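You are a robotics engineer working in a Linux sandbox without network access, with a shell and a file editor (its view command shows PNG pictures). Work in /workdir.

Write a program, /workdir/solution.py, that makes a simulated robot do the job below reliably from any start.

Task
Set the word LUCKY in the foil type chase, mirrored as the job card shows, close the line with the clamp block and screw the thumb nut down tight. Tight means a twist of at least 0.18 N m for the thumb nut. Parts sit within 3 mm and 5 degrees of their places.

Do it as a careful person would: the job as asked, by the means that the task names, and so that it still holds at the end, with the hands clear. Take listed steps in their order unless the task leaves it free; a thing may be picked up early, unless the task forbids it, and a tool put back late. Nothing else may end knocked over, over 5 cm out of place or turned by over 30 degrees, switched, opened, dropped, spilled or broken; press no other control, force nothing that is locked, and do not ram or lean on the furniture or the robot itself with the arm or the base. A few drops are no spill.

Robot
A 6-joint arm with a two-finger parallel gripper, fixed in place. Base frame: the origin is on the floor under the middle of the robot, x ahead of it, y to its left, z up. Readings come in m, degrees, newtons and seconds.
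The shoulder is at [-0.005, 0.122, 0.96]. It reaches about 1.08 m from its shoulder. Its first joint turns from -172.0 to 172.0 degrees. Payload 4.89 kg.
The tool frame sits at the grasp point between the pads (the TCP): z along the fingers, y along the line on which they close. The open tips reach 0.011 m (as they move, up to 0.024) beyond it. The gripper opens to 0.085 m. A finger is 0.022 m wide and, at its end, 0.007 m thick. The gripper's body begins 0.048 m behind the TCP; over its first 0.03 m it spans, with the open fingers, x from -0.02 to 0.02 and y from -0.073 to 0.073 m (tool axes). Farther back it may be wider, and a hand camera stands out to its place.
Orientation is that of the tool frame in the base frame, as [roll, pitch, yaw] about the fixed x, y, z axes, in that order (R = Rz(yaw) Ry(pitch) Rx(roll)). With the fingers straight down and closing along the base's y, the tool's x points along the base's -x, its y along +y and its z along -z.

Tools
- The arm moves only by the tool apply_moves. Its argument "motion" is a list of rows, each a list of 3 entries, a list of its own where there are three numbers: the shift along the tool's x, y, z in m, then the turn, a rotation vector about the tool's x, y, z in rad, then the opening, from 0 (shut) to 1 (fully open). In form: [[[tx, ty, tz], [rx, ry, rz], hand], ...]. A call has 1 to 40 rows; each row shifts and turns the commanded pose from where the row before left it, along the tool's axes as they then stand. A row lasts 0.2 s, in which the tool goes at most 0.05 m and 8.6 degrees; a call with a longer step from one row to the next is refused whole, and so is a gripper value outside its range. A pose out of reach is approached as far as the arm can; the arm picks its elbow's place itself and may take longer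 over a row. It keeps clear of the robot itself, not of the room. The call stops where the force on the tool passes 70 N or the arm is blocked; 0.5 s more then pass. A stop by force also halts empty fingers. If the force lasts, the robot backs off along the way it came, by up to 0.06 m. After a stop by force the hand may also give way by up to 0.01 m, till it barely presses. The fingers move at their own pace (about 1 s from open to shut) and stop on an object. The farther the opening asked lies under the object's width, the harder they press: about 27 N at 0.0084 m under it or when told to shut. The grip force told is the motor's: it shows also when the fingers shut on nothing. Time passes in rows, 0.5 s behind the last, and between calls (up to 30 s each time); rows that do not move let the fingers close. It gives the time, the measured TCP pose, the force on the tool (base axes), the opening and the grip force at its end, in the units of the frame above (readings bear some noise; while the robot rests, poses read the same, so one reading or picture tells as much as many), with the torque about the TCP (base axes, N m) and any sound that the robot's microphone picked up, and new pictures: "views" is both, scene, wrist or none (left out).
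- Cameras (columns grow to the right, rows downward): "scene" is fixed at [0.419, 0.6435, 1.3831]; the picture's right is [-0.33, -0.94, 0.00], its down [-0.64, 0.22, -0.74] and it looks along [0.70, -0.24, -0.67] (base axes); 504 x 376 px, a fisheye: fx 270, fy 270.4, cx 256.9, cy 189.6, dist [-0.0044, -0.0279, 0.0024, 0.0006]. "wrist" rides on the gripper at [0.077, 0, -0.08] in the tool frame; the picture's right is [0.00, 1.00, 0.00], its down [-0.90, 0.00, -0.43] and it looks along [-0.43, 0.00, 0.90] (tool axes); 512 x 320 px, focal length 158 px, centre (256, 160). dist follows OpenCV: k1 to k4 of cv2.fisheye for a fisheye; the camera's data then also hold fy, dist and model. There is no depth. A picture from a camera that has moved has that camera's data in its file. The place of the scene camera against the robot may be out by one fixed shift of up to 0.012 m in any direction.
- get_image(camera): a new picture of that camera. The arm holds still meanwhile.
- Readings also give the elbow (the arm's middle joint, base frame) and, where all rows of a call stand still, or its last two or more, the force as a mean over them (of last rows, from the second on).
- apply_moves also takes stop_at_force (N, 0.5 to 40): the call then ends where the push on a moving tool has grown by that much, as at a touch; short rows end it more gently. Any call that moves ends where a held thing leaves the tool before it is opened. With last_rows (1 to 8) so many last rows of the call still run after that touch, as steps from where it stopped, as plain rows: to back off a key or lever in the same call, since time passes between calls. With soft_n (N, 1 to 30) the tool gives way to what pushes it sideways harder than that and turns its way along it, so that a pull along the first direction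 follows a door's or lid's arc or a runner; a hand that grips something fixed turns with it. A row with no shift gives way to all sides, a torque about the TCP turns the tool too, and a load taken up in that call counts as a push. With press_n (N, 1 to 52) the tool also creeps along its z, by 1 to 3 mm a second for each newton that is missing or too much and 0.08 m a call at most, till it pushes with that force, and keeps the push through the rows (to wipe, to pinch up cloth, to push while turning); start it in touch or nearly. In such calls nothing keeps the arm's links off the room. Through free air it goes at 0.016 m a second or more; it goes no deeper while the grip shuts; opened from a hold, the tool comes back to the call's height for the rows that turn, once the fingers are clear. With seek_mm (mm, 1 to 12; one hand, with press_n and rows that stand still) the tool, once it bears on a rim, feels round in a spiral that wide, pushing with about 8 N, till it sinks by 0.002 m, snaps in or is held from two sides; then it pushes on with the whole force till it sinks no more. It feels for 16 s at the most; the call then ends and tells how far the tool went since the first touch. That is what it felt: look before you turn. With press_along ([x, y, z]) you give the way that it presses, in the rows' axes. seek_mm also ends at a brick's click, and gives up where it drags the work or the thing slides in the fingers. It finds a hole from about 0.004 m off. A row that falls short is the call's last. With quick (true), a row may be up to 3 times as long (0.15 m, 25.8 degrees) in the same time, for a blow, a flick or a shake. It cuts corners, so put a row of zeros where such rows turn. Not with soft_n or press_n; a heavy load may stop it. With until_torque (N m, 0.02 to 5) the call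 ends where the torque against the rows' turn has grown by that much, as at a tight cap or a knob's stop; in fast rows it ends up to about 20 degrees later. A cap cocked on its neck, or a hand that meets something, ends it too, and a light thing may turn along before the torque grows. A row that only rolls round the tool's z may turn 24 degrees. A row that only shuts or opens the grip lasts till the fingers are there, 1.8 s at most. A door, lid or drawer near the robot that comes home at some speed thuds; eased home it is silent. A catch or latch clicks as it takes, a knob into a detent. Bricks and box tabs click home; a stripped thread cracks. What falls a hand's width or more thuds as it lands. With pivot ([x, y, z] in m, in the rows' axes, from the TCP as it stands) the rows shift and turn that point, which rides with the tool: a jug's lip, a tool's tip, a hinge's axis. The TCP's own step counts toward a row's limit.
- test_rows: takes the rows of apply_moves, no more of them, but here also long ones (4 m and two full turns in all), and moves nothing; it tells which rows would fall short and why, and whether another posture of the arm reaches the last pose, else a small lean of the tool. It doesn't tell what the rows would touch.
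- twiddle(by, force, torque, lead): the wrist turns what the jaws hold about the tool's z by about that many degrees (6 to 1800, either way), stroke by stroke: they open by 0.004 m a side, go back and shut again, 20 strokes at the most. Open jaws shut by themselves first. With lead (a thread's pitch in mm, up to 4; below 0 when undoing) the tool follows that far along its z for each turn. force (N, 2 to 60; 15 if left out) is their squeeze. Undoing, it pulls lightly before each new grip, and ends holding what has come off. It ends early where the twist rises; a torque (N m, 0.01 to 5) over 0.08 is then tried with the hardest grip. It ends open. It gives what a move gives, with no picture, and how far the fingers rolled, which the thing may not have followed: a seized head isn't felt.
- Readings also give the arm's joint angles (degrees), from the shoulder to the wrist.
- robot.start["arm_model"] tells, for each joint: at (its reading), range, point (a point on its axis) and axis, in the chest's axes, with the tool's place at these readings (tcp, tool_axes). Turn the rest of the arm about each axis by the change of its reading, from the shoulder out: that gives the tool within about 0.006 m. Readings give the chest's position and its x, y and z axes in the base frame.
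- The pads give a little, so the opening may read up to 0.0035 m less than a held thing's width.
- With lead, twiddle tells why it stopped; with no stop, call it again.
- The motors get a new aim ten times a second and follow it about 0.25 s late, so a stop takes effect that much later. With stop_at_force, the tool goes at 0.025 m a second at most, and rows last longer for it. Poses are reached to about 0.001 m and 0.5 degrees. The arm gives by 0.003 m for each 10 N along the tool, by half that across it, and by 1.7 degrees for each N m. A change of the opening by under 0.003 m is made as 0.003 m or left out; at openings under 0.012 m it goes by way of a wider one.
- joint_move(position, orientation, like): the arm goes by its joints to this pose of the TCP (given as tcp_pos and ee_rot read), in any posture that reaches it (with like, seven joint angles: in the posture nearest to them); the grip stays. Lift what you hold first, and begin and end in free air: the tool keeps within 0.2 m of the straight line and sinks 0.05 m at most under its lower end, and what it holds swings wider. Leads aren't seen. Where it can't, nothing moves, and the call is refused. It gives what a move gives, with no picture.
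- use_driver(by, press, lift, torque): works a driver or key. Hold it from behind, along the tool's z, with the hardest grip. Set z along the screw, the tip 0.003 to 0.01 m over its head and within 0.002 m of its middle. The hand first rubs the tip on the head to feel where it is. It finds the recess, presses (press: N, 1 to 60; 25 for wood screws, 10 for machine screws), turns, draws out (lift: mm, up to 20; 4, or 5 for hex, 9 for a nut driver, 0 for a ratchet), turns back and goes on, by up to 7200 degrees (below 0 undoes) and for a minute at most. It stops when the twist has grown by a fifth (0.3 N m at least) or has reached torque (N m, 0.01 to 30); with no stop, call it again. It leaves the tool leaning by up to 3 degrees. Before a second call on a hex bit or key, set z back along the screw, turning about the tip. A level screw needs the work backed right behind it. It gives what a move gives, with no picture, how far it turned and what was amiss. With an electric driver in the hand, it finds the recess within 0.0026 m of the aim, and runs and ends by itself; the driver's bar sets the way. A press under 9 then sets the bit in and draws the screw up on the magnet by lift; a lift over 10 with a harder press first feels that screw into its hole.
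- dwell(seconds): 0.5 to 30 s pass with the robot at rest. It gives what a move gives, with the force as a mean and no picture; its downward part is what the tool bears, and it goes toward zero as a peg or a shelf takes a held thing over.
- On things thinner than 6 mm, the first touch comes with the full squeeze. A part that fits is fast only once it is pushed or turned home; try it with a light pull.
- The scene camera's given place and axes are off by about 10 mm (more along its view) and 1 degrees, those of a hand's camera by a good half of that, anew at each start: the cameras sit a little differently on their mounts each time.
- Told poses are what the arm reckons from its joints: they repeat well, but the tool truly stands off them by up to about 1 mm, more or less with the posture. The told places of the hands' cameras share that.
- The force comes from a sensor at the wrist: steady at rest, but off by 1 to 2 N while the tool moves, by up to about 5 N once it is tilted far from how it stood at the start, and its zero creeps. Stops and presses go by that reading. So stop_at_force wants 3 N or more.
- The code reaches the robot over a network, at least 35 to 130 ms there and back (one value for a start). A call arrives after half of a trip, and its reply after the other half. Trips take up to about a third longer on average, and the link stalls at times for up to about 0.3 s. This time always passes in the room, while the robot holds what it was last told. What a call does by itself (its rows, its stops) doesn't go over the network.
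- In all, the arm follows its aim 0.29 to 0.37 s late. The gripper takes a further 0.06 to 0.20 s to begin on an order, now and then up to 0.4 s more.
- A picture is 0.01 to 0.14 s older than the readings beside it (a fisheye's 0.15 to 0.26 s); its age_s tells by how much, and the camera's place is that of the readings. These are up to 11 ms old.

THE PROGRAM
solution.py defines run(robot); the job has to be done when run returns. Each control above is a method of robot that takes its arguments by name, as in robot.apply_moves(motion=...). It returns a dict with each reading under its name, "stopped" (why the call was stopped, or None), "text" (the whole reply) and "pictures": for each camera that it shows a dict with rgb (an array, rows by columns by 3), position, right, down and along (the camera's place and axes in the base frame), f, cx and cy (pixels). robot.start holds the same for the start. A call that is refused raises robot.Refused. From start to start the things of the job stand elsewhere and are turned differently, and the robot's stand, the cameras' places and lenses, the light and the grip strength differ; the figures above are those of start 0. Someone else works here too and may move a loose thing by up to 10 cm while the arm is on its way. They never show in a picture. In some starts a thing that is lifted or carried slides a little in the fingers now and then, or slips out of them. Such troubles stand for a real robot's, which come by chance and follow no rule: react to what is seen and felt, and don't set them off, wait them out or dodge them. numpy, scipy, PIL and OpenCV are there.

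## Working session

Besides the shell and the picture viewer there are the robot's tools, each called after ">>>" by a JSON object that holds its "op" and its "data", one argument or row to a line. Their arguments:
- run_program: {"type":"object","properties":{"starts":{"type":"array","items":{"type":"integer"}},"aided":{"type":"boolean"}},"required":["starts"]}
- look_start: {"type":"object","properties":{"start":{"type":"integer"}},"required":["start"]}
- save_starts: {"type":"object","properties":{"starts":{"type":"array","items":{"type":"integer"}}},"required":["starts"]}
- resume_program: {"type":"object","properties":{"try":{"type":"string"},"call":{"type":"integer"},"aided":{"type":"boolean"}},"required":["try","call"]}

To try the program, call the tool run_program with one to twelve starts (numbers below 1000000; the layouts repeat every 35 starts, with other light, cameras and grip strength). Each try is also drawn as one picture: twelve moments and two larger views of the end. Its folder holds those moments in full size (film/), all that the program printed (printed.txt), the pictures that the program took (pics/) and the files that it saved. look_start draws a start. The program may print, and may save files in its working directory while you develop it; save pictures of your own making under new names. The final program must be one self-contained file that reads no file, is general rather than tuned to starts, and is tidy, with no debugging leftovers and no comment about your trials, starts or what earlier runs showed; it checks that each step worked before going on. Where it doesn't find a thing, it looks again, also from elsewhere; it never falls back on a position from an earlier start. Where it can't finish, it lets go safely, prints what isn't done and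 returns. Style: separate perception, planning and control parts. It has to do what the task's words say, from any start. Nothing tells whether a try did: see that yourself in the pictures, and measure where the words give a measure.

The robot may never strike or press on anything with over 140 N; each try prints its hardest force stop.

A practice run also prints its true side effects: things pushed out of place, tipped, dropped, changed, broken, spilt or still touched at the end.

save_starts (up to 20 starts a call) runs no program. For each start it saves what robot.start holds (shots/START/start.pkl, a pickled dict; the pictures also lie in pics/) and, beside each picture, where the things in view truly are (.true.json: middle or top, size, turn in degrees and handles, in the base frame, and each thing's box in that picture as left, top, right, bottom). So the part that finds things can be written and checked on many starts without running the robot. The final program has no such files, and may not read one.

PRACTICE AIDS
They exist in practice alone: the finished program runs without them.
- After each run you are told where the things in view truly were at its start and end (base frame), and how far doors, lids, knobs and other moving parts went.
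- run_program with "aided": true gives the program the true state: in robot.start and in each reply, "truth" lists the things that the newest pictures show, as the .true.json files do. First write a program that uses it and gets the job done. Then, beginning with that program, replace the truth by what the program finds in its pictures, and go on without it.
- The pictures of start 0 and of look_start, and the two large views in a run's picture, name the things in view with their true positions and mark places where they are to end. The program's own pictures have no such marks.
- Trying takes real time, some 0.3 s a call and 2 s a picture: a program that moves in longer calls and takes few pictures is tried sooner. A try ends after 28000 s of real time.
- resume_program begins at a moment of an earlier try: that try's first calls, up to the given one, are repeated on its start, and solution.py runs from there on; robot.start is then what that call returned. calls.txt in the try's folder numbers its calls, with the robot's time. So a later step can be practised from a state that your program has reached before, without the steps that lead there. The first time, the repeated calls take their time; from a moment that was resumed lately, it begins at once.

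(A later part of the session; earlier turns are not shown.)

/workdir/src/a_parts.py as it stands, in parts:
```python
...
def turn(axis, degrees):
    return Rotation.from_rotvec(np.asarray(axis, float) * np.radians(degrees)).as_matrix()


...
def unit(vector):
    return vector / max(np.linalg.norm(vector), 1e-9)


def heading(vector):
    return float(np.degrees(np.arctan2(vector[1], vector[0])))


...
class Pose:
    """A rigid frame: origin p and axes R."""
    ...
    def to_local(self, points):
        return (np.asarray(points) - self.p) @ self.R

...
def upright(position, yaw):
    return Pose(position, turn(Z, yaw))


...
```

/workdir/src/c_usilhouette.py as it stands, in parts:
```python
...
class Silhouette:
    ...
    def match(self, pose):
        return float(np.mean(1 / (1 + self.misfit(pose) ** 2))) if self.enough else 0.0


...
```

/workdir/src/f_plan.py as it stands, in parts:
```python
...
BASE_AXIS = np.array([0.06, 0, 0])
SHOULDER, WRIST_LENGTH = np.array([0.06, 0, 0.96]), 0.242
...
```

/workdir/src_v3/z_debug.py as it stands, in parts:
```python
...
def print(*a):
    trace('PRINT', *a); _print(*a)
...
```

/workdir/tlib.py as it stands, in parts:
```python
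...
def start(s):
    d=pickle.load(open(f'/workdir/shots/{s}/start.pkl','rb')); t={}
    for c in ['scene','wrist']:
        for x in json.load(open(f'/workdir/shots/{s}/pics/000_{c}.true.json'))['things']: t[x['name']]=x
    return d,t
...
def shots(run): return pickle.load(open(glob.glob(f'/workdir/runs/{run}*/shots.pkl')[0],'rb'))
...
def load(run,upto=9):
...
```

```bash
cd /workdir && ls shots | wc -l && ls shots/101 shots/101/pics && python - <<'E'
import json,glob
for f in sorted(glob.glob('shots/101/pics/*.true.json')):
    d=json.load(open(f))
    print(f)
    for t in (d if isinstance(d,list) else d.get('things',d)):
        print('  ',t)
E
cat sm.py; cat lg.sh; sed -n 1,60p tlib.py
```

```text
115
shots/101:
pics
start.pkl

shots/101/pics:
000_scene.json
000_scene.png
000_scene.true.json
000_wrist.json
000_wrist.png
000_wrist.true.json
shots/101/pics/000_scene.true.json
   {'name': 'letter y type', 'centre': [0.798, 0.075, 0.872], 'size': [0.022, 0.025, 0.023], 'yaw': -138.0, 'tilt': 0, 'foot_top_z': [0.86, 0.883], 'box': [141, 330, 154, 341]}
   {'name': 'letter k type', 'centre': [0.924, 0.102, 0.872], 'size': [0.021, 0.025, 0.023], 'yaw': -138.0, 'tilt': 0, 'foot_top_z': [0.86, 0.883], 'box': [165, 310, 175, 320]}
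   {'name': 'letter c type', 'centre': [0.882, 0.149, 0.872], 'size': [0.019, 0.025, 0.023], 'yaw': -138.0, 'tilt': 0, 'foot_top_z': [0.86, 0.883], 'box': [146, 311, 157, 321]}
   {'name': 'letter u type', 'centre': [0.755, 0.122, 0.872], 'size': [0.02, 0.025, 0.023], 'yaw': -138.0, 'tilt': 0, 'foot_top_z': [0.86, 0.883], 'box': [121, 329, 134, 341]}
   {'name': 'letter l type', 'centre': [0.841, 0.027, 0.872], 'size': [0.017, 0.025, 0.023], 'yaw': -138.0, 'tilt': 0, 'foot_top_z': [0.86, 0.883], 'box': [163, 330, 174, 341]}
   {'name': 'clamp block', 'centre': [0.554, -0.261, 0.859], 'size': [0.056, 0.025, 0.019], 'yaw': 155.0, 'tilt': 0, 'foot_top_z': [0.85, 0.869], 'box': [159, 436, 201, 466]}
   {'name': 'thumb nut', 'centre': [0.441, -0.157, 0.858], 'size': [0.028, 0.028, 0.016], 'yaw': 106.0, 'tilt': 0, 'foot_top_z': [0.85, 0.866], 'box': [94, 437, 122, 459]}
   {'name': 'job card', 'centre': [0.722, -0.122, 0.875], 'size': [0.26, 0.11, 0.051], 'yaw': -138.0, 'tilt': 0, 'foot_top_z': [0.85, 0.901], 'box': [132, 331, 211, 432]}
   {'name': 'gift box lid', 'centre': [0.658, -0.431, 0.86], 'size': [0.118, 0.118, 0.02], 'yaw': -135.0, 'tilt': 0, 'foot_top_z': [0.85, 0.87], 'box': [246, 420, 341, 482]}
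   {'name': 'type chase', 'centre': [0.658, -0.014, 0.87], 'size': [0.19, 0.075, 0.041], 'yaw': -135.0, 'tilt': 0, 'foot_top_z': [0.85, 0.891], 'box': [96, 339, 164, 413]}
   {'name': 'gift box', 'centre': [0.757, -0.333, 0.878], 'size': [0.11, 0.11, 0.057], 'yaw': -135.0, 'tilt': 0, 'foot_top_z': [0.85, 0.907], 'box': [232, 375, 302, 433]}
   {'name': 'ribbon reel', 'centre': [0.247, -0.53, 0.864], 'size': [0.068, 0.068, 0.028], 'yaw': 82.0, 'tilt': 0, 'foot_top_z': [0.85, 0.878]}
shots/101/pics/000_wrist.true.json
   {'name': 'letter y type', 'centre': [0.798, 0.075, 0.872], 'size': [0.022, 0.025, 0.023], 'yaw': -138.0, 'tilt': 0, 'foot_top_z': [0.86, 0.883]}
   {'name': 'letter k type', 'centre': [0.924, 0.102, 0.872], 'size': [0.021, 0.025, 0.023], 'yaw': -138.0, 'tilt': 0, 'foot_top_z': [0.86, 0.883]}
   {'name': 'letter c type', 'centre': [0.882, 0.149, 0.872], 'size': [0.019, 0.025, 0.023], 'yaw': -138.0, 'tilt': 0, 'foot_top_z': [0.86, 0.883]}
   {'name': 'letter u type', 'centre': [0.755, 0.122, 0.872], 'size': [0.02, 0.025, 0.023], 'yaw': -138.0, 'tilt': 0, 'foot_top_z': [0.86, 0.883], 'box': [372, 221, 388, 235]}
   {'name': 'letter l type', 'centre': [0.841, 0.027, 0.872], 'size': [0.017, 0.025, 0.023], 'yaw': -138.0, 'tilt': 0, 'foot_top_z': [0.86, 0.883]}
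   {'name': 'clamp block', 'centre': [0.554, -0.261, 0.859], 'size': [0.056, 0.025, 0.019], 'yaw': 155.0, 'tilt': 0, 'foot_top_z': [0.85, 0.869], 'box': [229, 149, 249, 176]}
   {'name': 'thumb nut', 'centre': [0.441, -0.157, 0.858], 'size': [0.028, 0.028, 0.016], 'yaw': 106.0, 'tilt': 0, 'foot_top_z': [0.85, 0.866], 'box': [280, 105, 295, 120]}
   {'name': 'job card', 'centre': [0.722, -0.122, 0.875], 'size': [0.26, 0.11, 0.051], 'yaw': -138.0, 'tilt': 0, 'foot_top_z': [0.85, 0.901], 'box': [245, 173, 321, 261]}
   {'name': 'gift box lid', 'centre': [0.658, -0.431, 0.86], 'size': [0.118, 0.118, 0.02], 'yaw': -135.0, 'tilt': 0, 'foot_top_z': [0.85, 0.87], 'box': [142, 169, 209, 214]}
   {'name': 'type chase', 'centre': [0.658, -0.014, 0.87], 'size': [0.19, 0.075, 0.041], 'yaw': -135.0, 'tilt': 0, 'foot_top_z': [0.85, 0.891], 'box': [302, 165, 368, 224]}
   {'name': 'gift box', 'centre': [0.757, -0.333, 0.878], 'size': [0.11, 0.11, 0.057], 'yaw': -135.0, 'tilt': 0, 'foot_top_z': [0.85, 0.907], 'box': [187, 203, 245, 259]}
   {'name': 'ribbon reel', 'centre': [0.247, -0.53, 0.864], 'size': [0.068, 0.068, 0.028], 'yaw': 82.0, 'tilt': 0, 'foot_top_z': [0.85, 0.878], 'box': [30, 0, 79, 13]}
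"""sm.py RUN : one line per start with the noteworthy events"""
import sys,glob,re,pickle,numpy as np
for d in sorted(glob.glob(f'runs/{sys.argv[1]}*'),key=lambda d:int(d.split('start')[1])):
    L=open(d+'/log.txt').read().split('\n'); ev=[]
    f=lambda p:[l for l in L if l.startswith(p)]
    short=lambda l:re.sub(r'letter |clamp |thumb ','',l).split()[1]
    ev+=['SLIP:'+short(l) for l in f('SLIPPED')]
    ev+=[f"{m[2]}:{m[1]}" for l in f('plan') if (m:=re.match(r'plan \w+ (\w+) .* (move|tip) ',l))]
    ev+=['short%.0f'%float(l.split()[1]) for l in f('pick') if float(l.split()[1])>2]
    ev+=['lost:'+short(l) for l in f('track') if float(l.split()[-1])<0.5]
    ev+=['hand:%s%.2f'%(short(l),float(l.split()[-1])) for l in f('inhand') if float(l.split()[-1])<0.65]
    ev+=['follow%.2f'%float(l.split()[-1]) for l in f('follow') if float(l.split()[-1])<0.5]
    ev+=['seen:%s%.2f'%(short(l),float(l.split()[-1])) for l in f('seated') if float(l.split()[-1])<0.6 and 'clamp' not in l]
    sc=f('screw'); 
    print(d[5:],'plans',len(f('plan')),'lowers',len(f('lower')),'pics',sum('PIC' in l for l in L),'run',sc[-1].split()[1:3] if sc else None,f('cpu')[0][:7] if f('cpu') else '',' '.join(ev),'|',(f('PRINT') or [''])[-1][6:40])
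#!/bin/bash
# lg.sh RUN_start  : traces only (plus stops)
grep -v '^   #[0-9]* test_rows' runs/$1*/log.txt | grep -Ev '^   #.* op [0-9.]+ *(PIC[0-9]+)? *(FSTOP)? *$' | sed -E 's/array//g; s/np.float64//g; s/^   (#[0-9]+ [a-z]+) .* op /   \1 op /; s/ +/ /g' | cut -c1-${2:-170}
import pickle, json, glob, time, sys
import numpy as np, cv2
np.set_printoptions(suppress=True,precision=2,linewidth=200)
def trace(*a): print(*[round(float(x),3) if isinstance(x,(float,np.floating)) else x for x in a])
for _f in sorted(glob.glob('/workdir/src/[a-y]_*.py')): exec(compile(open(_f).read(),_f,'exec'))
def start(s):
    d=pickle.load(open(f'/workdir/shots/{s}/start.pkl','rb')); t={}
    for c in ['scene','wrist']:
        for x in json.load(open(f'/workdir/shots/{s}/pics/000_{c}.true.json'))['things']: t[x['name']]=x
    return d,t
def draw(v,im,outline,pose,col=(0,255,0),k=1):
    e=outline(pose.to_local(v.camera.p))
    for u in (v.project(pose.to_world(e[:,:3]))+0.5)*k-0.5: cv2.circle(im,(int(round(u[0])),int(round(u[1]))),0,col,-1)
def sheet(ims,n,name='/workdir/tmp/m.png'):
    ims=list(ims)
    while len(ims)%n: ims.append(ims[0]*0)
    cv2.imwrite(name,np.vstack([np.hstack(ims[i:i+n]) for i in range(0,len(ims),n)])[:,:,::-1])
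def shots(run): return pickle.load(open(glob.glob(f'/workdir/runs/{run}*/shots.pkl')[0],'rb'))
def rgb(s): return np.asarray(s['pictures']['wrist']['rgb']).copy()
def label(im,t): cv2.putText(im,str(t),(4,14),0,0.5,(255,255,0),1); return im
def load(run,upto=9):
    a=shots(run); m=Mount(); V=[View(x,m) if x.get('pictures') else None for x in a]; truth={}
    for x in a[::-1]:
        for t in x.get('truth',[]): truth[t['name']]=t
    k=[i for i,x in enumerate(a) if x['opening']<0.06][0]
    g=globals(); tr=g['trace']; g['trace']=lambda *a:0
    calibrate(m,V[1:k],np.array(truth['type chase']['centre'])); g['trace']=tr
    for v in V: v.correct(); v.mask_gripper()
    return a,V,truth,k
import re as _re
def replay(run):
    a=shots(run); m=Mount(); L=open(glob.glob(f'/workdir/runs/{run}*/log.txt')[0]).read()
    c=[l for l in L.split('\n') if l.startswith('calib')][-1]; n=[float(x) for x in _re.findall(r'-?\d+\.?\d*',c)]
    m.error=np.r_[np.array(n[2:5])/1000,np.radians(n[5:8])]; m.bench_z=0.85+n[8]/1000; m.known=True
    return a,lambda i:View(a[i],m)
def tru(a,i,name):
    for j in range(i,-1,-1):
        for t in a[j].get('truth',[]):
            if name in t['name']: return t
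def crop(v,p,outline=None,half=28,size=200):
    k=max(1,size//(2*half)+1); u=v.project(p.p[None])[0].round().astype(int).clip(0,[511,319]); im=cv2.resize(np.pad(v.rgb.astype(np.uint8),((half,half),(half,half),(0,0))),None,fx=k,fy=k,interpolation=cv2.INTER_CUBIC)
    if outline:
        e=outline(p.to_local(v.camera.p))
        for q in (v.project(p.to_world(e[:,:3]))+half+0.5)*k-0.5: cv2.circle(im,(int(round(q[0])),int(round(q[1]))),1,(0,255,0),-1)
    return cv2.resize(im[u[1]*k:(u[1]+2*half)*k,u[0]*k:(u[0]+2*half)*k],(size,size),interpolation=cv2.INTER_AREA)
def face(v,part,p,size=200):
    g=plane_grid((0,0),part.half[2]-0.2*MM,0.018,0.036/size)[::-1]; im=v.rectify(v.rgb,p.to_world(g),cv2.INTER_CUBIC).clip(0,255).astype(np.uint8)[:size,:size].copy()
    for s in FONT[part.letter][1]: cv2.polylines(im,[(np.array(s)*[1,-1]*size/36+size/2).astype(np.int32)],False,(255,0,0),1)
    return im
def drops(run):
    a,V=replay(run); L=open(glob.glob(f'/workdir/runs/{run}*/log.txt')[0]).read().split('\n'); out=[]; cur=None
    parts={p.name:p for p in [*LINE,BLOCK,NUT]}
    for l in L:
        m=_re.match(r'DROP (.*?) (\d+) \[.*?\] (.*)',l)
        if m: cur=(parts[m[1]],int(m[2]),eval(m[3]))
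        m=_re.match(r'END (.*?) (\d+)',l)
        if m: out.append((cur[0],cur[2],[V(i) for i in range(cur[1],int(m[2])+1)]))
    return out
```

```bash
cd /workdir && python - <<'E'
from tlib import *
import collections
R=collections.defaultdict(list)
for s in sorted(int(x.split('/')[1]) for x in glob.glob('shots/*')):
    d,t=start(s)
    if 'type chase' not in t: continue
    c=t['type chase']; ch=upright(c['centre'],c['yaw'])
    for n,x in t.items():
        R[n].append((*ch.to_local(np.array(x['centre']))[:2],x['foot_top_z'][1]-0.85,*x['centre'][:2]))
for n,v in R.items():
    v=np.array(v); r=np.hypot(v[:,0],v[:,1])
    print(f'{n:22s} n={len(v):3d} localx {v[:,0].min():.2f}..{v[:,0].max():.2f} localy {v[:,1].min():.2f}..{v[:,1].max():.2f} r {r.min():.2f}..{r.max():.2f} top {v[:,2].max():.3f} world x {v[:,3].min():.2f}..{v[:,3].max():.2f} y {v[:,4].min():.2f}..{v[:,4].max():.2f}')
E
grep -n "FSTOP" runs/030_*/log.txt | cut -c1-220 | head -40
```

```text
runs/030_start105/log.txt:39:   #30 apply 19 t 59.3 [740.1  68.5 903. ] [ 179.9    0.  -134.7] F [0.4 0.4 0.9] T [-0.07 -0.01 -0.01] op 25.2  FSTOP
runs/030_start105/log.txt:42:   #32 apply 11 t 62.6 [743.2  71.4 903.7] [ 179.9   -0.1 -134.7] F [-0.6 -0.9 -0.6] T [-0.03  0.02 -0.04] op 25.2  FSTOP
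runs/030_start105/log.txt:68:   #52 apply 19 t 92.0 [718.6  46.8 912.2] [-179.8   18.  -134.8] F [-0.2  0.  -0.5] T [-0.04  0.08 -0.01] op 25.2  FSTOP
runs/030_start105/log.txt:74:   #55 apply 19 t 98.7 [719.5  47.1 912.7] [ 179.6   18.2 -135.4] F [-1.   1.3  0.4] T [0.01 0.09 0.03] op 25.2  FSTOP
runs/030_start105/log.txt:80:   #58 apply 19 t 106.2 [719.   47.4 904.5] [ 179.9   18.1 -135. ] F [-0.1  0.3  1. ] T [-0.02  0.05  0.02] op 25.2  FSTOP
runs/030_start105/log.txt:83:   #60 apply 11 t 109.4 [722.4  50.3 905.3] [ 180.   18. -135.] F [-0.7 -1.  -0.3] T [-0.03  0.13  0.02] op 25.2  FSTOP
runs/030_start105/log.txt:112:   #78 apply 11 t 141.9 [710.5  39.2 902.6] [-180.     0.1 -135.2] F [0.3 0.6 0.8] T [ 0.02 -0.1  -0.01] op 25.2  FSTOP
runs/030_start105/log.txt:146:   #102 apply 19 t 190.2 [709.5  37.6 902.4] [-179.9    0.1 -135. ] F [-0.6  0.3  0.7] T [-0.03 -0.07 -0.03] op 25.2  FSTOP
runs/030_start105/log.txt:149:   #104 apply 11 t 193.5 [712.3  40.3 903.2] [-180.    -0.2 -135.1] F [-0.5 -0.1 -0.3] T [-0.03 -0.01 -0.02] op 25.2  FSTOP
runs/030_start105/log.txt:175:   #120 apply 19 t 223.1 [696.1  24.3 902.5] [-179.8   -0.2 -134.9] F [0.1 0.5 0.9] T [-0.08 -0.02  0.  ] op 25.2  FSTOP
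runs/030_start105/log.txt:178:   #122 apply 11 t 226.3 [699.5  27.2 903.5] [-179.8   -0.3 -134.9] F [-1.2 -0.3 -0.3] T [-0.01 -0.06 -0.01] op 25.2  FSTOP
runs/030_start105/log.txt:204:   #138 apply 19 t 256.9 [681.4   9.7 902.8] [-179.9    0.  -135.1] F [-0.2 -0.1  0.4] T [ 0.05 -0.02  0.02] op 25.2  FSTOP
runs/030_start105/log.txt:207:   #140 apply 11 t 260.4 [685.2  13.4 903.4] [-179.9   -0.4 -135.1] F [-0.7 -0.4 -0.7] T [-0.01 -0.02  0.02] op 25.2  FSTOP
runs/030_start105/log.txt:231:   #156 apply 26 t 294.7 [566.    5.4 878.8] [-179.9    0.    11. ] F [-0.3 -0.3 -1.3] T [ 0.03 -0.03  0.  ] op 55.9  FSTOP
runs/030_start105/log.txt:282:   #192 apply 19 t 372.6 [658.7 -12.4 902.3] [-179.9    0.2 -134.9] F [ 0.  -0.6 -1.7] T [ 0.01 -0.05 -0.01] op 25.2  FSTOP
runs/030_start105/log.txt:342:   #232 apply 19 t 474.6 [651.5 -20.  919.3] [ 179.8    0.  -134.9] F [-0.1 -0.1  0.7] T [-0.03 -0.02  0.  ] op 28.1  FSTOP
runs/030_start106/log.txt:97:   #71 apply 26 t 174.0 [778.  151.8 884.6] [-179.5  -56.   -70. ] F [-0.2  0.   2.2] T [ 0.13 -0.03 -0.06] op 25.2  hardest press of base, trunk or arm so far: 79 N stops so far: 1 FSTOP
runs/030_start106/log.txt:102:   #76 apply 26 t 182.2 [766.3 140.6 875.6] [-179.9  -56.   -24.9] F [-0.7 -0.3  2.5] T [0.11 0.03 0.02] op 25.2  hardest press of base, trunk or arm so far: 79 N stops so far: 1 FSTOP
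runs/030_start106/log.txt:145:   #109 apply 19 t 270.1 [739.5  67.4 902.1] [-179.8   -0.2 -134.7] F [0.3 0.4 0.3] T [-0.04  0.04  0.02] op 25.2  hardest press of base, trunk or arm so far: 79 N stops so far: 1 FSTOP
runs/030_start106/log.txt:148:   #111 apply 11 t 273.4 [742.5  71.  902.6] [-179.7   -0.3 -134.8] F [-1.1 -0.9 -0.8] T [-0.02 -0.07  0.  ] op 25.2  hardest press of base, trunk or arm so far: 79 N stops so far: 1 FSTOP
runs/030_start106/log.txt:176:   #131 apply 19 t 311.1 [718.4  46.4 906.6] [-179.7   18.1 -134.8] F [-0.4 -0.8  0.1] T [ 0.06 -0.07  0.  ] op 25.2  hardest press of base, trunk or arm so far: 79 N stops so far: 1 FSTOP
runs/030_start106/log.txt:179:   #133 apply 11 t 314.2 [721.9  49.5 908.3] [-179.7   18.1 -134.7] F [-1.  -1.5 -0.9] T [ 0.16 -0.07  0.01] op 25.2  hardest press of base, trunk or arm so far: 79 N stops so far: 1 FSTOP
runs/030_start106/log.txt:205:   #153 apply 19 t 344.8 [703.6  32.2 903.5] [-180.    15.9 -134.8] F [-0.1 -0.4  0.6] T [ 0.08 -0.01  0.01] op 25.2  hardest press of base, trunk or arm so far: 79 N stops so far: 1 FSTOP
runs/030_start106/log.txt:208:   #155 apply 11 t 347.8 [705.7  34.2 904.4] [-180.    15.8 -134.8] F [-1.5 -2.3 -1.2] T [ 0.12 -0.02 -0.01] op 25.2  hardest press of base, trunk or arm so far: 79 N stops so far: 1 FSTOP
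runs/030_start106/log.txt:234:   #171 apply 19 t 376.6 [693.9  21.5 902.3] [-179.9    3.  -134.7] F [-0.1 -0.5  0.7] T [0.06 0.   0.03] op 25.2  hardest press of base, trunk or arm so far: 79 N stops so far: 1 FSTOP
runs/030_start106/log.txt:237:   #173 apply 11 t 379.8 [696.8  24.6 903. ] [-179.9    3.  -134.7] F [-1.1 -1.5 -0.4] T [ 0.02  0.01 -0.01] op 25.2  hardest press of base, trunk or arm so far: 79 N stops so far: 1 FSTOP
runs/030_start106/log.txt:276:   #200 apply 11 t 437.2 [682.3  11.  903. ] [-179.8    3.5 -135. ] F [-0.9 -1.2 -0.5] T [ 0.05 -0.06  0.01] op 25.2  hardest press of base, trunk or arm so far: 79 N stops so far: 1 FSTOP
runs/030_start106/log.txt:316:   #227 apply 13 t 491.8 [619.4 -89.4 882.5] [-179.8    0.    -7.2] F [-0.6 -0.5  1.1] T [ 0.02 -0.07  0.01] op 67.9  hardest press of base, trunk or arm so far: 79 N stops so far: 1 FSTOP
runs/030_start106/log.txt:323:   #233 apply 26 t 503.4 [620.4 -89.5 885.1] [179.8   0.1  -7.2] F [ 0.1 -0.6 -1.9] T [0.07 0.03 0.02] op 55.9  hardest press of base, trunk or arm so far: 79 N stops so far: 1 FSTOP
runs/030_start106/log.txt:347:   #252 apply 26 t 544.3 [562.  -28.6 887.3] [179.7   0.  -97.3] F [ 0.2 -0.4 -2.4] T [0.06 0.03 0.02] op 25.2  hardest press of base, trunk or arm so far: 79 N stops so far: 1 FSTOP
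runs/030_start106/log.txt:373:   #270 apply 19 t 583.6 [661.4 -10.5 901.6] [ 179.8    0.  -135.1] F [ 0.1 -0.1 -1.7] T [0.01 0.03 0.02] op 25.2  hardest press of base, trunk or arm so far: 79 N stops so far: 1 FSTOP
runs/030_start106/log.txt:376:   #272 apply 3 t 586.0 [661.7 -10.4 902.8] [ 179.8    0.  -135.1] F [-0.2 -0.7 -2.2] T [0.03 0.05 0.02] op 25.2  hardest press of base, trunk or arm so far: 79 N stops so far: 1 FSTOP
runs/030_start107/log.txt:39:   #30 apply 19 t 57.6 [669.  138.4 903.2] [ 180.     0.1 -135. ] F [0.3 0.3 0.1] T [-0.04  0.07  0.01] op 25.1  FSTOP
runs/030_start107/log.txt:42:   #32 apply 11 t 60.8 [672.3 141.8 903.9] [ 180.     0.1 -135. ] F [-0.3 -0.6 -1. ] T [0.01 0.04 0.  ] op 25.1  FSTOP
runs/030_start107/log.txt:68:   #48 apply 19 t 90.0 [653.4 122.6 903.9] [-179.9   -0.2 -135.3] F [0.5 0.3 0.6] T [0.02 0.03 0.02] op 25.1  FSTOP
runs/030_start107/log.txt:71:   #50 apply 11 t 93.1 [656.4 125.5 904.9] [-179.9   -0.2 -135.3] F [-0.7 -0.4 -0.4] T [0.02 0.03 0.04] op 25.1  FSTOP
runs/030_start107/log.txt:97:   #66 apply 19 t 123.1 [639.9 108.5 903.8] [ 180.     0.2 -135.2] F [0.2 0.1 0.7] T [-0.01  0.02  0.03] op 25.1  FSTOP
runs/030_start107/log.txt:100:   #68 apply 11 t 126.1 [641.8 110.7 905. ] [ 180.     0.1 -135.2] F [-0.8 -0.4 -0.8] T [-0.07 -0.01  0.03] op 25.1  FSTOP
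runs/030_start107/log.txt:126:   #84 apply 19 t 154.3 [625.4  95.  903.1] [ 179.7    0.2 -135.1] F [0.1 0.1 0.8] T [-0.02 -0.05  0.03] op 25.1  FSTOP
runs/030_start107/log.txt:129:   #86 apply 11 t 157.5 [629.   97.8 904.1] [ 179.7    0.2 -135.1] F [ 0.2  0.  -1. ] T [-0.08  0.12  0.04] op 25.1  FSTOPTraceback (most recent call last):
  File "<stdin>", line 9, in <module>
KeyError: 'foot_top_z'
```

```bash
cd /workdir && sed -n 1,112p runs/030_start106/log.txt | sed -E 's/array//g; s/np.float64//g; s/ +/ /g' | cut -c1-230
```

```text
 #2 apply 6 t 2.0 [ 677.6 -60.5 1099.7] [-179.9 -0.1 174.2] F [-0.3 0.3 -0.4] T [-0.07 -0.03 -0.01] op 85.2 PIC1
spot [0.38, 0.36, 0.39, 0.22]
 #4 apply 7 t 6.4 [ 644. 206.5 1100.2] [ 179.9 0. -160.7] F [-0.4 0. 0.2] T [ 0. -0.06 0. ] op 85.2 PIC2
spot [0.41, 0.31, 0.18, 0.29]
 #6 apply 13 t 12.0 [ 594. -316.3 1099.9] [179.9 0.1 149.5] F [0. 0.4 0.3] T [-0.05 0.02 0. ] op 85.2 PIC3
spot [0.49, 0.38, 0.4, 0.28]
 #8 apply 9 t 16.2 [ 691.7 -9. 1040.2] [-179.8 0.2 179.2] F [-0.4 -0.5 -0.1] T [ 0.06 -0.07 0. ] op 85.2 PIC4
 #10 apply 13 t 19.6 [683. -25.3 991.9] [ 180. 14.2 -105.8] F [-0.5 -0.8 0. ] T [ 0.12 -0.06 -0.01] op 85.2 PIC5
 #12 apply 9 t 22.2 [724.6 21.9 955.5] [-180. -12.3 -140.7] F [-0.5 0.4 -0.2] T [-0.08 -0.07 0.05] op 85.2 PIC6
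 #14 apply 16 t 26.2 [697.9 -54. 995.6] [-179.9 -12. 104.1] F [-0.2 0.2 -0.4] T [ 0. 0.01 -0.01] op 85.2 PIC7
 #16 apply 9 t 28.8 [691.5 -12.7 957. ] [179.9 12.1 139.2] F [-0.1 0.3 0.9] T [-0.02 -0.01 0. ] op 85.2 PIC8
calib 218 0.468 [ 2.37 1.79 -21.43] [-0.1 0.53 -0.5 ] -0.206 [0.15 0.25 0.39 0.6 0.72 1.54 0.24]
spot [0.66, 0.46, 0.4, 0.29]
spot [0.62, 0.49, 0.53, 0.38]
spot [0.6, 0.4, 0.25, 0.45]
spot [0.63, 0.43, 0.49, 0.25]
spot [0.64, 0.57, 0.26, 0.35]
settle [(([692.31, 21.99, 849.79]), 45.11, 0.67), (([692.19, 21.87, 849.79]), -134.9, 1.04)]
wood 0.471
 #18 apply 8 t 36.4 [ 603.5 -132.6 1052.9] [-179.9 -15. 166.2] F [-0.4 0.4 -0.3] T [-0.06 -0.01 0.02] op 85.2 PIC9
 #20 apply 11 t 39.4 [859.3 197.1 974.3] [-179.9 15.1 -166.1] F [-0.8 -0.7 0.4] T [ 0.1 -0.11 -0.01] op 85.2 PIC10
calib 560 0.527 [ 2.6 1.59 -21.74] [-0.14 0.49 -0.44] -0.374 [0.09 0.11 0.11 0.28 0.25 0.15 0.12]
settle [(([692.21, 21.99, 849.63]), 45.03, 0.68), (([692.12, 21.92, 849.63]), -134.99, 1.06)]
sightings letter Y [(([845., 145., 874.]), 0, 1.05), (([871., 281., 861.]), 0, 0.54), (([977., 189., 861.]), 0, 0.49)]
 #22 apply 3 t 45.1 [859.9 147.9 955.7] [-180. 15.1 -169.6] F [-0.1 0. 0.3] T [ 0. -0.01 -0.02] op 85.2 PIC11
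sightings letter Y [(([845., 145., 874.]), 0, 1.01), (([978., 192., 861.]), 0, 0.6), (([862., 272., 874.]), 0, 0.48)]
 #24 apply 9 t 48.3 [852. 160.9 962.5] [-179.9 9.9 -114.7] F [-0.1 -0.5 -0.1] T [ 0.1 -0.02 -0.01] op 85.2 PIC12
sightings letter Y [(([846., 144., 874.]), 0, 1.05), (([933., 145., 874.]), 0, 0.44), (([892., 108., 861.]), 0, 0.41)]
 solve [22. 25. 23.] 0 [846.46 144.99 871.81] -128.6 ground 10.685 tilt 0.0 1.027
plan letter Y 0 [846.46 144.99 871.81] 0 seat [ 1.5 0. 24.6] 0.0 0.0 0.037
 #27 apply 5 t 50.9 [845.9 143.8 936.5] [ 179.7 -0.1 -128.5] F [-0.4 0. 0.3] T [ 0.01 -0.06 0.02] op 37.7 PIC13
track letter Y [-0.17 -0.16 0. ] 0.041 1.017
 #28 apply 2 t 52.0 [845.8 143.8 929.4] [ 179.7 -0.1 -128.5] F [-0.2 -0.2 0.6] T [ 0.02 -0.04 0.02] op 37.7 
 #29 apply 12 t 55.1 [845.6 144. 896.4] [-179.9 0.1 -128.5] F [-0.3 -0.1 0.7] T [-0.01 -0.03 0.03] op 37.7 
pick -0.011
 #30 apply 1 t 56.5 [845.5 143.9 896.5] [-180. 0.1 -128.5] F [-0.3 0.1 0.7] T [-0.02 0. 0.03] op 25.2 
 #31 apply 5 t 58.2 [845.3 143.9 916.7] [-179.9 0.1 -128.5] F [-0.4 0.3 -1.3] T [-0.05 -0.06 -0.02] op 25.2 
lift -0.253 [-0.4, 0.3, -1.3]
 #32 apply 9 t 60.0 [775.7 95.1 947.5] [-179.9 0. -132.8] F [0.1 0.1 0.3] T [0. 0.03 0.01] op 0.0 PIC14 stopped in row 6: the held thing left the tool; the commanded pose is now the measured one
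SLIPPED letter Y [775.7 95.1 947.5]
 #33 apply 1 t 61.5 [775.7 95. 947.7] [-179.9 0. -132.8] F [0.2 0.2 0.5] T [-0.03 0.04 0.01] op 36.7 
 #34 apply 4 t 63.1 [775.6 95. 992.3] [-179.9 0. -132.8] F [-0.4 0.5 -0.4] T [-0.07 -0.05 -0.02] op 36.7 PIC15
 #36 apply 8 t 65.5 [830. 103.4 972.1] [ 179.9 -15.1 -172.1] F [-0.8 0.6 0.2] T [-0.12 -0.09 0.05] op 36.7 PIC16
sightings letter Y [(([786., -51., 887.]), 0, 0.95), (([800., 112., 861.]), 90, 0.68), (([ 723., -117., 874.]), 0, 0.63)]
 #38 apply 5 t 75.7 [839.7 -53.5 960. ] [180. -14.9 176. ] F [-0.6 0.1 -0.2] T [-0.02 -0.03 0.02] op 36.7 PIC17
sightings letter Y [(([786., -64., 887.]), 0, 0.91), (([ 745., -104., 861.]), 180, 0.64), (([ 717., -138., 874.]), 90, 0.59)]
 #40 apply 5 t 81.9 [800.5 -66.1 968.6] [-179.8 15. 175. ] F [ 0.1 -0.1 0.3] T [ 0.02 0.01 -0.03] op 36.7 PIC18
sightings letter Y [(([775., -65., 887.]), 0, 0.91), (([ 719., -123., 874.]), 0, 0.47), (([759., -90., 874.]), 0, 0.39)]
 solve [22. 25. 23.] 0 [785.87 -66.79 866.93] -133.6 ground 5.804 tilt 0.0 0.0
 solve [21.4 25. 22. ] 90 [786.21 -65.37 865.1 ] 135.2 ground -0.451 tilt 18.213 0.504
 solve [21.4 22. 25. ] 90 [787.71 -64.56 863.39] 134.5 ground 2.076 tilt 18.543 0.44
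 solve [22. 25. 23.] 180 [784.56 -63.63 861.13] 134.3 ground -1.82 tilt 0.0 0.423
 #42 apply 9 t 90.2 [788.9 -48.6 966.5] [ 179.9 10.3 -130.1] F [-0.2 -0.8 0. ] T [ 0.13 -0.05 -0.01] op 36.7 PIC19
sightings letter Y [(([778., -74., 887.]), 0, 0.94), (([763., -91., 861.]), 0, 0.44), (([ 722., -128., 874.]), 0, 0.35)]
 solve [22. 25. 23.] 0 [785.8 -66.9 866.76] -131.1 ground 5.63 tilt 0.0 0.0
 solve [21.4 25. 22. ] 90 [786.27 -65.48 864.66] 135.2 ground 3.217 tilt 18.461 0.436
 solve [21.4 22. 25. ] 90 [787.68 -64.53 863.51] 134.4 ground 1.79 tilt 18.297 0.341
 solve [22. 25. 23.] 180 [784.6 -63.68 861.13] 134.3 ground -2.008 tilt 0.0 0.353
 #44 apply 5 t 98.0 [773.7 -77.8 969.6] [ 179.9 30. -141. ] F [-0.8 -0.3 0.1] T [ 0.07 -0.09 -0.06] op 36.7 PIC20
sightings letter Y [(([769., -81., 887.]), 0, 0.89), (([ 750., -101., 887.]), 0, 0.35), (([ 735., -114., 861.]), 0, 0.34)]
 solve [22. 25. 23.] 0 [790.34 -68.86 866.96] -135.5 ground 5.235 tilt 23.569 0.0
 solve [21.4 25. 22. ] 90 [784.33 -63.35 860.63] 134.4 ground 1.881 tilt 0.0 0.307
 solve [21.4 22. 25. ] 90 [785.49 -62.32 865.65] 134.4 ground 3.519 tilt 0.0 0.23
 solve [22. 25. 23.] 180 [784.51 -63.57 861.13] 134.4 ground 0.266 tilt 0.0 0.299
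 #46 apply 11 t 107.5 [853.1 119.9 963.2] [-179.9 -15.2 -171.3] F [-0.5 -0.2 -0.2] T [ 0.01 -0.05 0.01] op 36.7 PIC21
sightings letter Y [(([788., -48., 887.]), 0, 0.93), (([798., 111., 861.]), 180, 0.65), (([780., 171., 887.]), 90, 0.42)]
 #48 apply 5 t 113.9 [803.1 112.2 959.5] [ 179.9 15. -171.6] F [ 0. -0.4 0.1] T [ 0.07 -0.01 0. ] op 36.7 PIC22
sightings letter Y [(([799., 112., 861.]), 90, 1.06), (([776., -45., 887.]), 0, 0.89), (([833., 236., 887.]), 90, 0.45)]
 solve [22. 25. 23.] 0 [768.41 62.63 857.67] -150.9 ground -12.753 tilt 43.694 0.0
 solve [21.4 25. 22. ] 90 [799. 112.1 860.63] 38.2 ground 0.524 tilt 0.0 0.849
 solve [21.4 22. 25. ] 90 [797.3 112.68 865.51] 36.7 ground 3.381 tilt 0.0 0.524
 solve [22. 25. 23.] 180 [798.54 112.07 861.13] 37.8 ground -1.658 tilt 0.0 0.745
 #50 apply 9 t 121.6 [805.2 124.6 958.6] [-179.9 9.9 -116.3] F [-0.2 -0.5 0.1] T [ 0.08 -0.05 0. ] op 36.7 PIC23
sightings letter Y [(([799., 112., 861.]), 90, 1.02), (([884., 104., 874.]), 0, 0.44), (([922., 144., 861.]), 180, 0.41)]
 solve [22. 25. 23.] 0 [768.9 61.44 859.47] -149.5 ground -10.097 tilt 49.63 0.0
 solve [21.4 25. 22. ] 90 [799.03 112.06 860.63] 38.9 ground -0.367 tilt 0.0 0.904
 solve [21.4 22. 25. ] 90 [799.26 111.24 862.13] 38.0 ground -3.09 tilt 13.039 0.687
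 solve [22. 25. 23.] 180 [799.02 112.15 861.13] 39.2 ground -1.557 tilt 0.0 0.76
 #52 apply 29 t 133.3 [823. 131.1 972.2] [179.9 27.7 38.6] F [-0.2 0.4 0.1] T [-0.08 0. 0.06] op 36.7 PIC24
 #54 apply 13 t 136.7 [779.9 136.3 972.1] [-179.9 27.8 129.2] F [ 0.2 -0.1 0.8] T [ 0.05 0.03 -0.03] op 36.7 PIC25
 #56 apply 13 t 140.1 [774.6 92.7 972.7] [-179.7 28. -140.9] F [-0.3 -0.7 0. ] T [ 0.11 -0.05 0. ] op 36.7 PIC26
 #58 apply 13 t 143.5 [817.9 87.7 971.8] [179.9 28.1 -51. ] F [-1.6 -0.9 -0.4] T [ 0.13 -0.13 -0.11] op 36.7 PIC27
sides {0: 0.02710466328561714, 90: 0.029739361563084828, 180: 0.3290530565754977, 270: 0.021544219772658465}
plan letter Y 90 [799.03 112.06 860.63] 0 tip [-9.72 0. 23.31] -180.0 -24.0 0.037
 #61 apply 14 t 147.4 [792. 106.2 923.8] [ 179.8 24. -141.1] F [-0.7 -1.3 0.5] T [ 0.17 -0.09 0.02] op 36.7 PIC28
track letter Y [0.48 0.17 0. ] -0.036 1.072
 #62 apply 2 t 148.5 [792.1 106.3 917.4] [ 179.8 24. -141. ] F [-0.4 -1. 0.3] T [ 0.13 -0.06 0.02] op 36.7 
 #63 apply 13 t 151.8 [791.9 106.2 884.3] [-179.9 23.9 -141.2] F [-0.8 -1. 0.7] T [ 0.12 -0.09 0. ] op 36.7 
pick 0.367
 #64 apply 1 t 153.2 [791.8 106.2 884.4] [-179.8 24. -141.2] F [-1.3 -0.9 0.7] T [ 0.13 -0.14 0. ] op 25.2 
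 #65 apply 5 t 154.9 [792. 106.4 904.2] [-179.9 23.9 -141.2] F [-0.7 -0.9 -1.2] T [ 0.14 -0.11 -0.02] op 25.2 
lift 0.066 [-0.7, -0.9, -1.2]
 #67 apply 27 t 161.1 [867.8 15.4 938.2] [-180. -56.1 -34.9] F [-1. -0.1 0. ] T [ 0.07 -0.02 0.01] op 25.2 PIC29
 #68 apply 26 t 166.4 [869.2 20.3 908. ] [-178.8 -57. -36. ] F [-0.5 -0.4 -0.1] T [ 0.09 -0.01 -0.01] op 25.2 the forearm leant on something, up to 80 N hardest press of base, trunk or arm so far: 79 N stops so far: 1 stopped in r
aside tip [885.82 3.16 862.07] 44.156
 #70 apply 10 t 169.2 [778. 151.3 937.7] [-179.7 -56.1 -69.9] F [-0.2 0.4 0.1] T [ 0.09 -0.03 -0.04] op 25.2 PIC30 hardest press of base, trunk or arm so far: 79 N stops so far: 1
 #71 apply 26 t 174.0 [778. 151.8 884.6] [-179.5 -56. -70. ] F [-0.2 0. 2.2] T [ 0.13 -0.03 -0.06] op 25.2 hardest press of base, trunk or arm so far: 79 N stops so far: 1 FSTOP
aside tip [785.82 131.16 862.07] 20.762
 #72 test_rows row 10, 11, 12, 13, 14, 15, 16, 17, 18, 19, 20, 21 (row 10: joint 3 at its end (1 is at the shoulder); short b
 #73 test_rows row 8, 9, 10, 11, 12, 13, 14, 15, 16, 17, 18, 19, 20, 21 (row 8: joint 3 at its end (1 is at the shoulder); sh
 #75 apply 10 t 176.9 [766.2 140.7 937.6] [-180. -55.8 -24.8] F [-0.8 -0.5 0.2] T [0.12 0.03 0. ] op 25.2 PIC31 hardest press of base, trunk or arm so far: 79 N stops so far: 1
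 #76 apply 26 t 182.2 [766.3 140.6 875.6] [-179.9 -56. -24.9] F [-0.7 -0.3 2.5] T [0.11 0.03 0.02] op 25.2 hardest press of base, trunk or arm so far: 79 N stops so far: 1 FSTOP
aside tip [785.82 131.16 862.07] 11.763
 #77 apply 1 t 183.5 [766.1 140.5 875.4] [-180. -56.1 -24.9] F [-1.5 -1.2 1. ] T [ 0.08 0.03 -0.01] op 37.7 hardest press of base, trunk or arm so far: 79 N stops so far: 1
 #78 apply 4 t 185.0 [766.2 140.4 920.6] [-179.9 -56.1 -24.9] F [-0.9 -0.5 0.7] T [ 0.08 -0.05 0. ] op 37.7 PIC32 hardest press of base, trunk or arm so far: 79 N stops so far: 1
 #80 apply 26 t 191.0 [839. 140.7 972.6] [-180. -14.8 -169.5] F [-1.1 -0.1 -0.2] T [-0.02 -0.12 0.02] op 37.7 PIC33 hardest press of base, trunk or arm so far: 79 N stops so far: 1
sightings letter Y [(([783., 133., 861.]), 0, 1.01), (([787., -48., 887.]), 0, 0.93), (([ 723., -116., 874.]), 0, 0.63)]
 #82 apply 2 t 199.6 [835.5 142.6 963.7] [-180. -14.8 -169.5] F [-0.1 0. 0.2] T [-0.01 0.01 0.03] op 37.7 PIC34 hardest press of base, trunk or arm so far: 79 N stops so far: 1
sightings letter Y [(([783., 133., 861.]), 0, 1.02), (([786., -47., 887.]), 0, 0.93), (([944., 148., 861.]), 0, 0.48)]
 #84 apply 5 t 204.8 [788.7 134.2 960.1] [-179.9 14.8 -169.6] F [-0.2 -0.5 0.3] T [ 0.09 -0.02 0. ] op 37.7 PIC35 hardest press of base, trunk or arm so far: 79 N stops so far: 1
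sightings letter Y [(([784., 133., 861.]), 0, 0.98), (([774., -43., 887.]), 0, 0.88), (([827., 239., 888.]), 90, 0.44)]
 solve [22. 25. 23.] 0 [783.4 132.98 861.13] -25.5 ground 0.472 tilt 0.0 0.996
```

```bash
cd /workdir && python - <<'E'
from tlib import *
import collections
R=collections.defaultdict(list)
for s in sorted(int(x.split('/')[1]) for x in glob.glob('shots/*')):
    d,t=start(s)
    if 'type chase' not in t: continue
    c=t['type chase']; ch=upright(c['centre'],c['yaw'])
    for n,x in t.items():
        if 'centre' not in x: continue
        R[n].append((*ch.to_local(np.array(x['centre']))[:2],x.get('foot_top_z',[0,x['centre'][2]+x['size'][2]/2])[1]-0.85,*x['centre'][:2]))
for n,v in R.items():
    v=np.array(v); r=np.hypot(v[:,0],v[:,1])
    print(f'{n:22s} n={len(v):3d} localx {v[:,0].min():.2f}..{v[:,0].max():.2f} localy {v[:,1].min():.2f}..{v[:,1].max():.2f} r {r.min():.2f}..{r.max():.2f} top {v[:,2].max():.3f} world x {v[:,3].min():.2f}..{v[:,3].max():.2f} y {v[:,4].min():.2f}..{v[:,4].max():.2f}')
E
grep -l "hardest press" runs/*/log.txt
```

```text
runs/030_start106/log.txt
runs/030_start133/log.txtTraceback (most recent call last):
  File "<stdin>", line 10, in <module>
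KeyError: 'size'
```

```bash
cd /workdir && grep -n "leant\|hardest" runs/030_start106/log.txt | head -1 | cut -c1-400; grep -n "leant" runs/*/log.txt | cut -c1-330; cat src/z_debug.py; python - <<'E'
from tlib import *
a=shots('030_start106')
for i in (27,28,29,30,31): print(i,a[i]['tcp_pos'],a[i]['ee_rot'],a[i]['elbow'],a[i]['joint angles'])
d,t=start(106)
for n,x in t.items(): print(n,{k:v for k,v in x.items() if k not in('name','box')})
print(d['arm_model'])
E
ls runs/030_start106 runs/030_start106/film
```

```text
94:   #68 apply 26 t 166.4 [869.2  20.3 908. ] [-178.8  -57.   -36. ] F [-0.5 -0.4 -0.1] T [ 0.09 -0.01 -0.01] op 25.2  the forearm leant on something, up to 80 N hardest press of base, trunk or arm so far: 79 N stops so far: 1 stopped in row 20: the arm was blocked (forearm on something outside); the commanded pose 
runs/030_start106/log.txt:94:   #68 apply 26 t 166.4 [869.2  20.3 908. ] [-178.8  -57.   -36. ] F [-0.5 -0.4 -0.1] T [ 0.09 -0.01 -0.01] op 25.2  the forearm leant on something, up to 80 N hardest press of base, trunk or arm so far: 79 N stops so far: 1 stopped in row 20: the arm was blocked (forearm on something outside); the c
runs/030_start133/log.txt:547:   #388 apply 4 t 1007.4 [ 671.1 -742.3  971.7] [178.9 -45.5 -15.9] F [ 5.3  3.1 -1. ] T [ 0.02 -0.15  0.17] op 41.6 PIC158 the forearm leant on something, up to 60 N hardest press of base, trunk or arm so far: 60 N stops so far: 10, the hardest at 114 N
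runs/030_start133/log.txt:549:   #390 apply 26 t 1016.5 [ 736.2 -391.7  953. ] [-180.   -15.4  149.9] F [0.9 0.9 1.2] T [-0.17  0.07  0.06] op 40.3 PIC159 the forearm leant on something, up to 58 N hardest press of base, trunk or arm so far: 60 N stops so far: 10, the hardest at 114 N
import pickle as _pickle, time as _time
np.set_printoptions(suppress=True, precision=2, linewidth=220)
_LOG = open('log.txt', 'w')
_SHOTS = []
_print = print
def trace(*a):
    _print(*[round(float(x), 3) if isinstance(x, (float, np.floating)) else x for x in a], file=_LOG, flush=True)
def print(*a):
    trace('PRINT', *a); _print(*a)
class _Recorder:
    def __init__(s, robot):
        s._r = robot; s.start = robot.start; s.Refused = robot.Refused; s.n = 0
        _SHOTS.append({**robot.start, 'pictures': {'wrist': robot.start['pictures']['wrist']}} if 'wrist' in (robot.start.get('pictures') or {}) else robot.start)
    def __getattr__(s, name):
        def call(**kw):
            s.n += 1
            l = getattr(s._r, name)(**kw)
            if name == 'test_rows':
                if l.get('would fall short'): trace('   #%d test_rows' % s.n, str(l.get('would fall short'))[:110])
                return l
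            pic = ''
            if l.get('pictures'): pic = 'PIC%d' % len(_SHOTS); _SHOTS.append(l)
            extra = [('FSTOP' if 'as much as was asked' in x else x[:90]) for x in l['text'].split('\n') if x.split(':')[0] not in ('mean force','time','tcp_pos','ee_rot','force','wrist_torque','opening','grasp_force','joint angles','elbow','chest position','chest axes',"joints allow a turn about the tool's z of") and 'picture' not in x]
            trace('   #%d' % s.n, name[:5], len(kw.get('motion', [])), 't', l['time'], np.array(l['tcp_pos']) * 1000, np.array(l['ee_rot']), 'F', np.array(l['force']), 'T', np.array(l['wrist_torque']), 'op', round(l['opening'] * 1000, 1), pic, *extra)
            return l
        return call
_run = run
def run(robot):
    t = _time.process_time()
    try:
        _run(_Recorder(robot))
    except Exception:
        import traceback; trace(traceback.format_exc()); raise
    finally:
        trace('cpu', _time.process_time() - t)
        _pickle.dump(_SHOTS, open('shots.pkl', 'wb'))
27 [0.8179, 0.0877, 0.9718] [179.9, 28.1, -51.0] [0.3912, -0.0469, 1.2221] [-9.3, 51.9, 0.0, 38.0, 68.1, 71.8, -141.9]
28 [0.792, 0.1062, 0.9238] [179.8, 24.0, -141.1] [0.276, -0.023, 1.3259] [-7.9, 30.6, 0.0, 91.7, 139.1, 72.6, -44.3]
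29 [0.8678, 0.0154, 0.9382] [-180.0, -56.1, -34.9] [0.355, 0.0049, 1.266] [-0.3, 44.0, 0.0, 89.6, 184.3, 118.2, -158.9]
30 [0.778, 0.1513, 0.9377] [-179.7, -56.1, -69.9] [0.3331, 0.091, 1.273] [17.1, 42.6, 0.0, 79.6, 127.2, 145.9, -95.8]
31 [0.7662, 0.1407, 0.9376] [-180.0, -55.8, -24.8] [0.304, 0.0479, 1.3051] [9.6, 35.8, 0.0, 106.0, 192.4, 117.9, -159.0]
letter y type {'centre': [0.847, 0.144, 0.872], 'size': [0.022, 0.025, 0.023], 'yaw': -129.0, 'tilt': 0, 'foot_top_z': [0.86, 0.883]}
letter k type {'centre': [0.967, 0.192, 0.872], 'size': [0.021, 0.025, 0.023], 'yaw': -129.0, 'tilt': 0, 'foot_top_z': [0.86, 0.883]}
letter c type {'centre': [0.917, 0.232, 0.872], 'size': [0.019, 0.025, 0.023], 'yaw': -129.0, 'tilt': 0, 'foot_top_z': [0.86, 0.883]}
letter u type {'centre': [0.797, 0.184, 0.872], 'size': [0.02, 0.025, 0.023], 'yaw': -129.0, 'tilt': 0, 'foot_top_z': [0.86, 0.883]}
letter l type {'centre': [0.897, 0.104, 0.872], 'size': [0.017, 0.025, 0.023], 'yaw': -129.0, 'tilt': 0, 'foot_top_z': [0.86, 0.883]}
clamp block {'centre': [0.552, -0.245, 0.859], 'size': [0.056, 0.025, 0.019], 'yaw': -152.0, 'tilt': 0, 'foot_top_z': [0.85, 0.869]}
thumb nut {'centre': [0.585, -0.092, 0.858], 'size': [0.028, 0.028, 0.016], 'yaw': -138.0, 'tilt': 0, 'foot_top_z': [0.85, 0.866]}
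type chase {'centre': [0.693, 0.021, 0.87], 'size': [0.19, 0.075, 0.041], 'yaw': -135.0, 'tilt': 0, 'foot_top_z': [0.85, 0.891]}
job card {'centre': [0.719, -0.13, 0.875], 'size': [0.26, 0.11, 0.051], 'yaw': -136.0, 'tilt': 0, 'foot_top_z': [0.85, 0.901]}
type board {'centre': [0.882, 0.188, 0.855], 'size': [0.17, 0.19, 0.01], 'yaw': -129.0, 'tilt': 0, 'foot_top_z': [0.85, 0.86]}
letter v type {'centre': [0.867, 0.272, 0.872], 'size': [0.023, 0.025, 0.023], 'yaw': -129.0, 'tilt': 0, 'foot_top_z': [0.86, 0.883]}
letter t type {'centre': [0.932, 0.148, 0.872], 'size': [0.018, 0.025, 0.023], 'yaw': -129.0, 'tilt': 0, 'foot_top_z': [0.86, 0.883]}
{'at': [-5.3, -1.43, 0.0, 97.98, 96.54, 89.99, -5.3], 'range': [[-170.0, 170.0], [-95.0, 112.0], [0.0, 0.0], [2.0, 164.0], [-66.0, 273.0], [-170.0, 170.0], [-175.0, 175.0]], 'point': [[0.06, 0.0, 0.0], [0.0727, 0.1374, 0.0], [0.0727, 0.1374, 0.0], [0.0501, 0.0079, 0.4249], [0.4379, -0.028, 0.3802], [0.4496, 0.0985, 0.3802], [0.5491, 0.0893, 0.2802]], 'axis': [[0.0, 0.0, 1.0], [0.0923, 0.9957, 0.0], [0.0, 0.0, 0.0], [0.0923, 0.9957, 0.0], [-0.0923, -0.9957, 0.0], [-0.9957, 0.0923, 0.0001], [-0.0001, 0.0002, -1.0]], 'slides': [False, False, False, False, False, False, False], 'tcp': [0.5491, 0.0893, 0.1381], 'tool_axes': [[-1.0, -0.0001, 0.0001], [-0.0001, 1.0, 0.0002], [-0.0001, 0.0002, -1.0]]}
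runs/030_start106:
calls.txt
film
film.png
log.txt
pics
printed.txt
shots.pkl
solution.py

runs/030_start106/film:
00_0s.png
01_39s.png
02_79s.png
03_147s.png
04_229s.png
05_322s.png
06_448s.png
07_617s.png
08_814s.png
09_1006s.png
10_1184s.png
11_1323s.png
```

```bash
cd /workdir && cat > tmp/j4.py <<'E'
from tlib import *
import re
def j4(hand):
    w=hand.p-WRIST_LENGTH*hand.R[:,2]; d=w-BASE_AXIS
    n=turn(Z,heading(d)-np.degrees(np.arcsin(0.127/np.hypot(*d[:2]))))@Y
    return w+0.1*unit(np.cross(n,hand.R[:,2]))-0.127*n
if __name__=='__main__':
  for f in sorted(glob.glob('runs/*/log.txt')):
    low=[]
    for l in open(f):
        m=re.match(r'\s+#(\d+) \w+ \d+ t [\d.]+ \[(.*?)\] \[(.*?)\]',l)
        if m:
            h=Pose(np.array(m[2].split(),float)/1000,Rotation.from_euler('xyz',np.array(m[3].split(),float),degrees=True).as_matrix())
            q=j4(h)
            if q[2]<0.995: low.append((int(m[1]),(q*1000).round().astype(int).tolist()))
    if low: print(f[5:-8],len(low),sorted(low,key=lambda x:x[1][2])[:3])
E
PYTHONPATH=. python tmp/j4.py
cat > solution.py <<'E'
def run(robot):
    print(robot.start['tcp_pos'], robot.start['elbow'], robot.start['joint angles'])
    robot.get_image(camera='scene')
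E
```

```text
Traceback (most recent call last):
  File "/workdir/tmp/j4.py", line 1, in <module>
    from tlib import *
  File "/workdir/tlib.py", line 2, in <module>
    import numpy as np, cv2
ModuleNotFoundError: No module named 'cv2'
```

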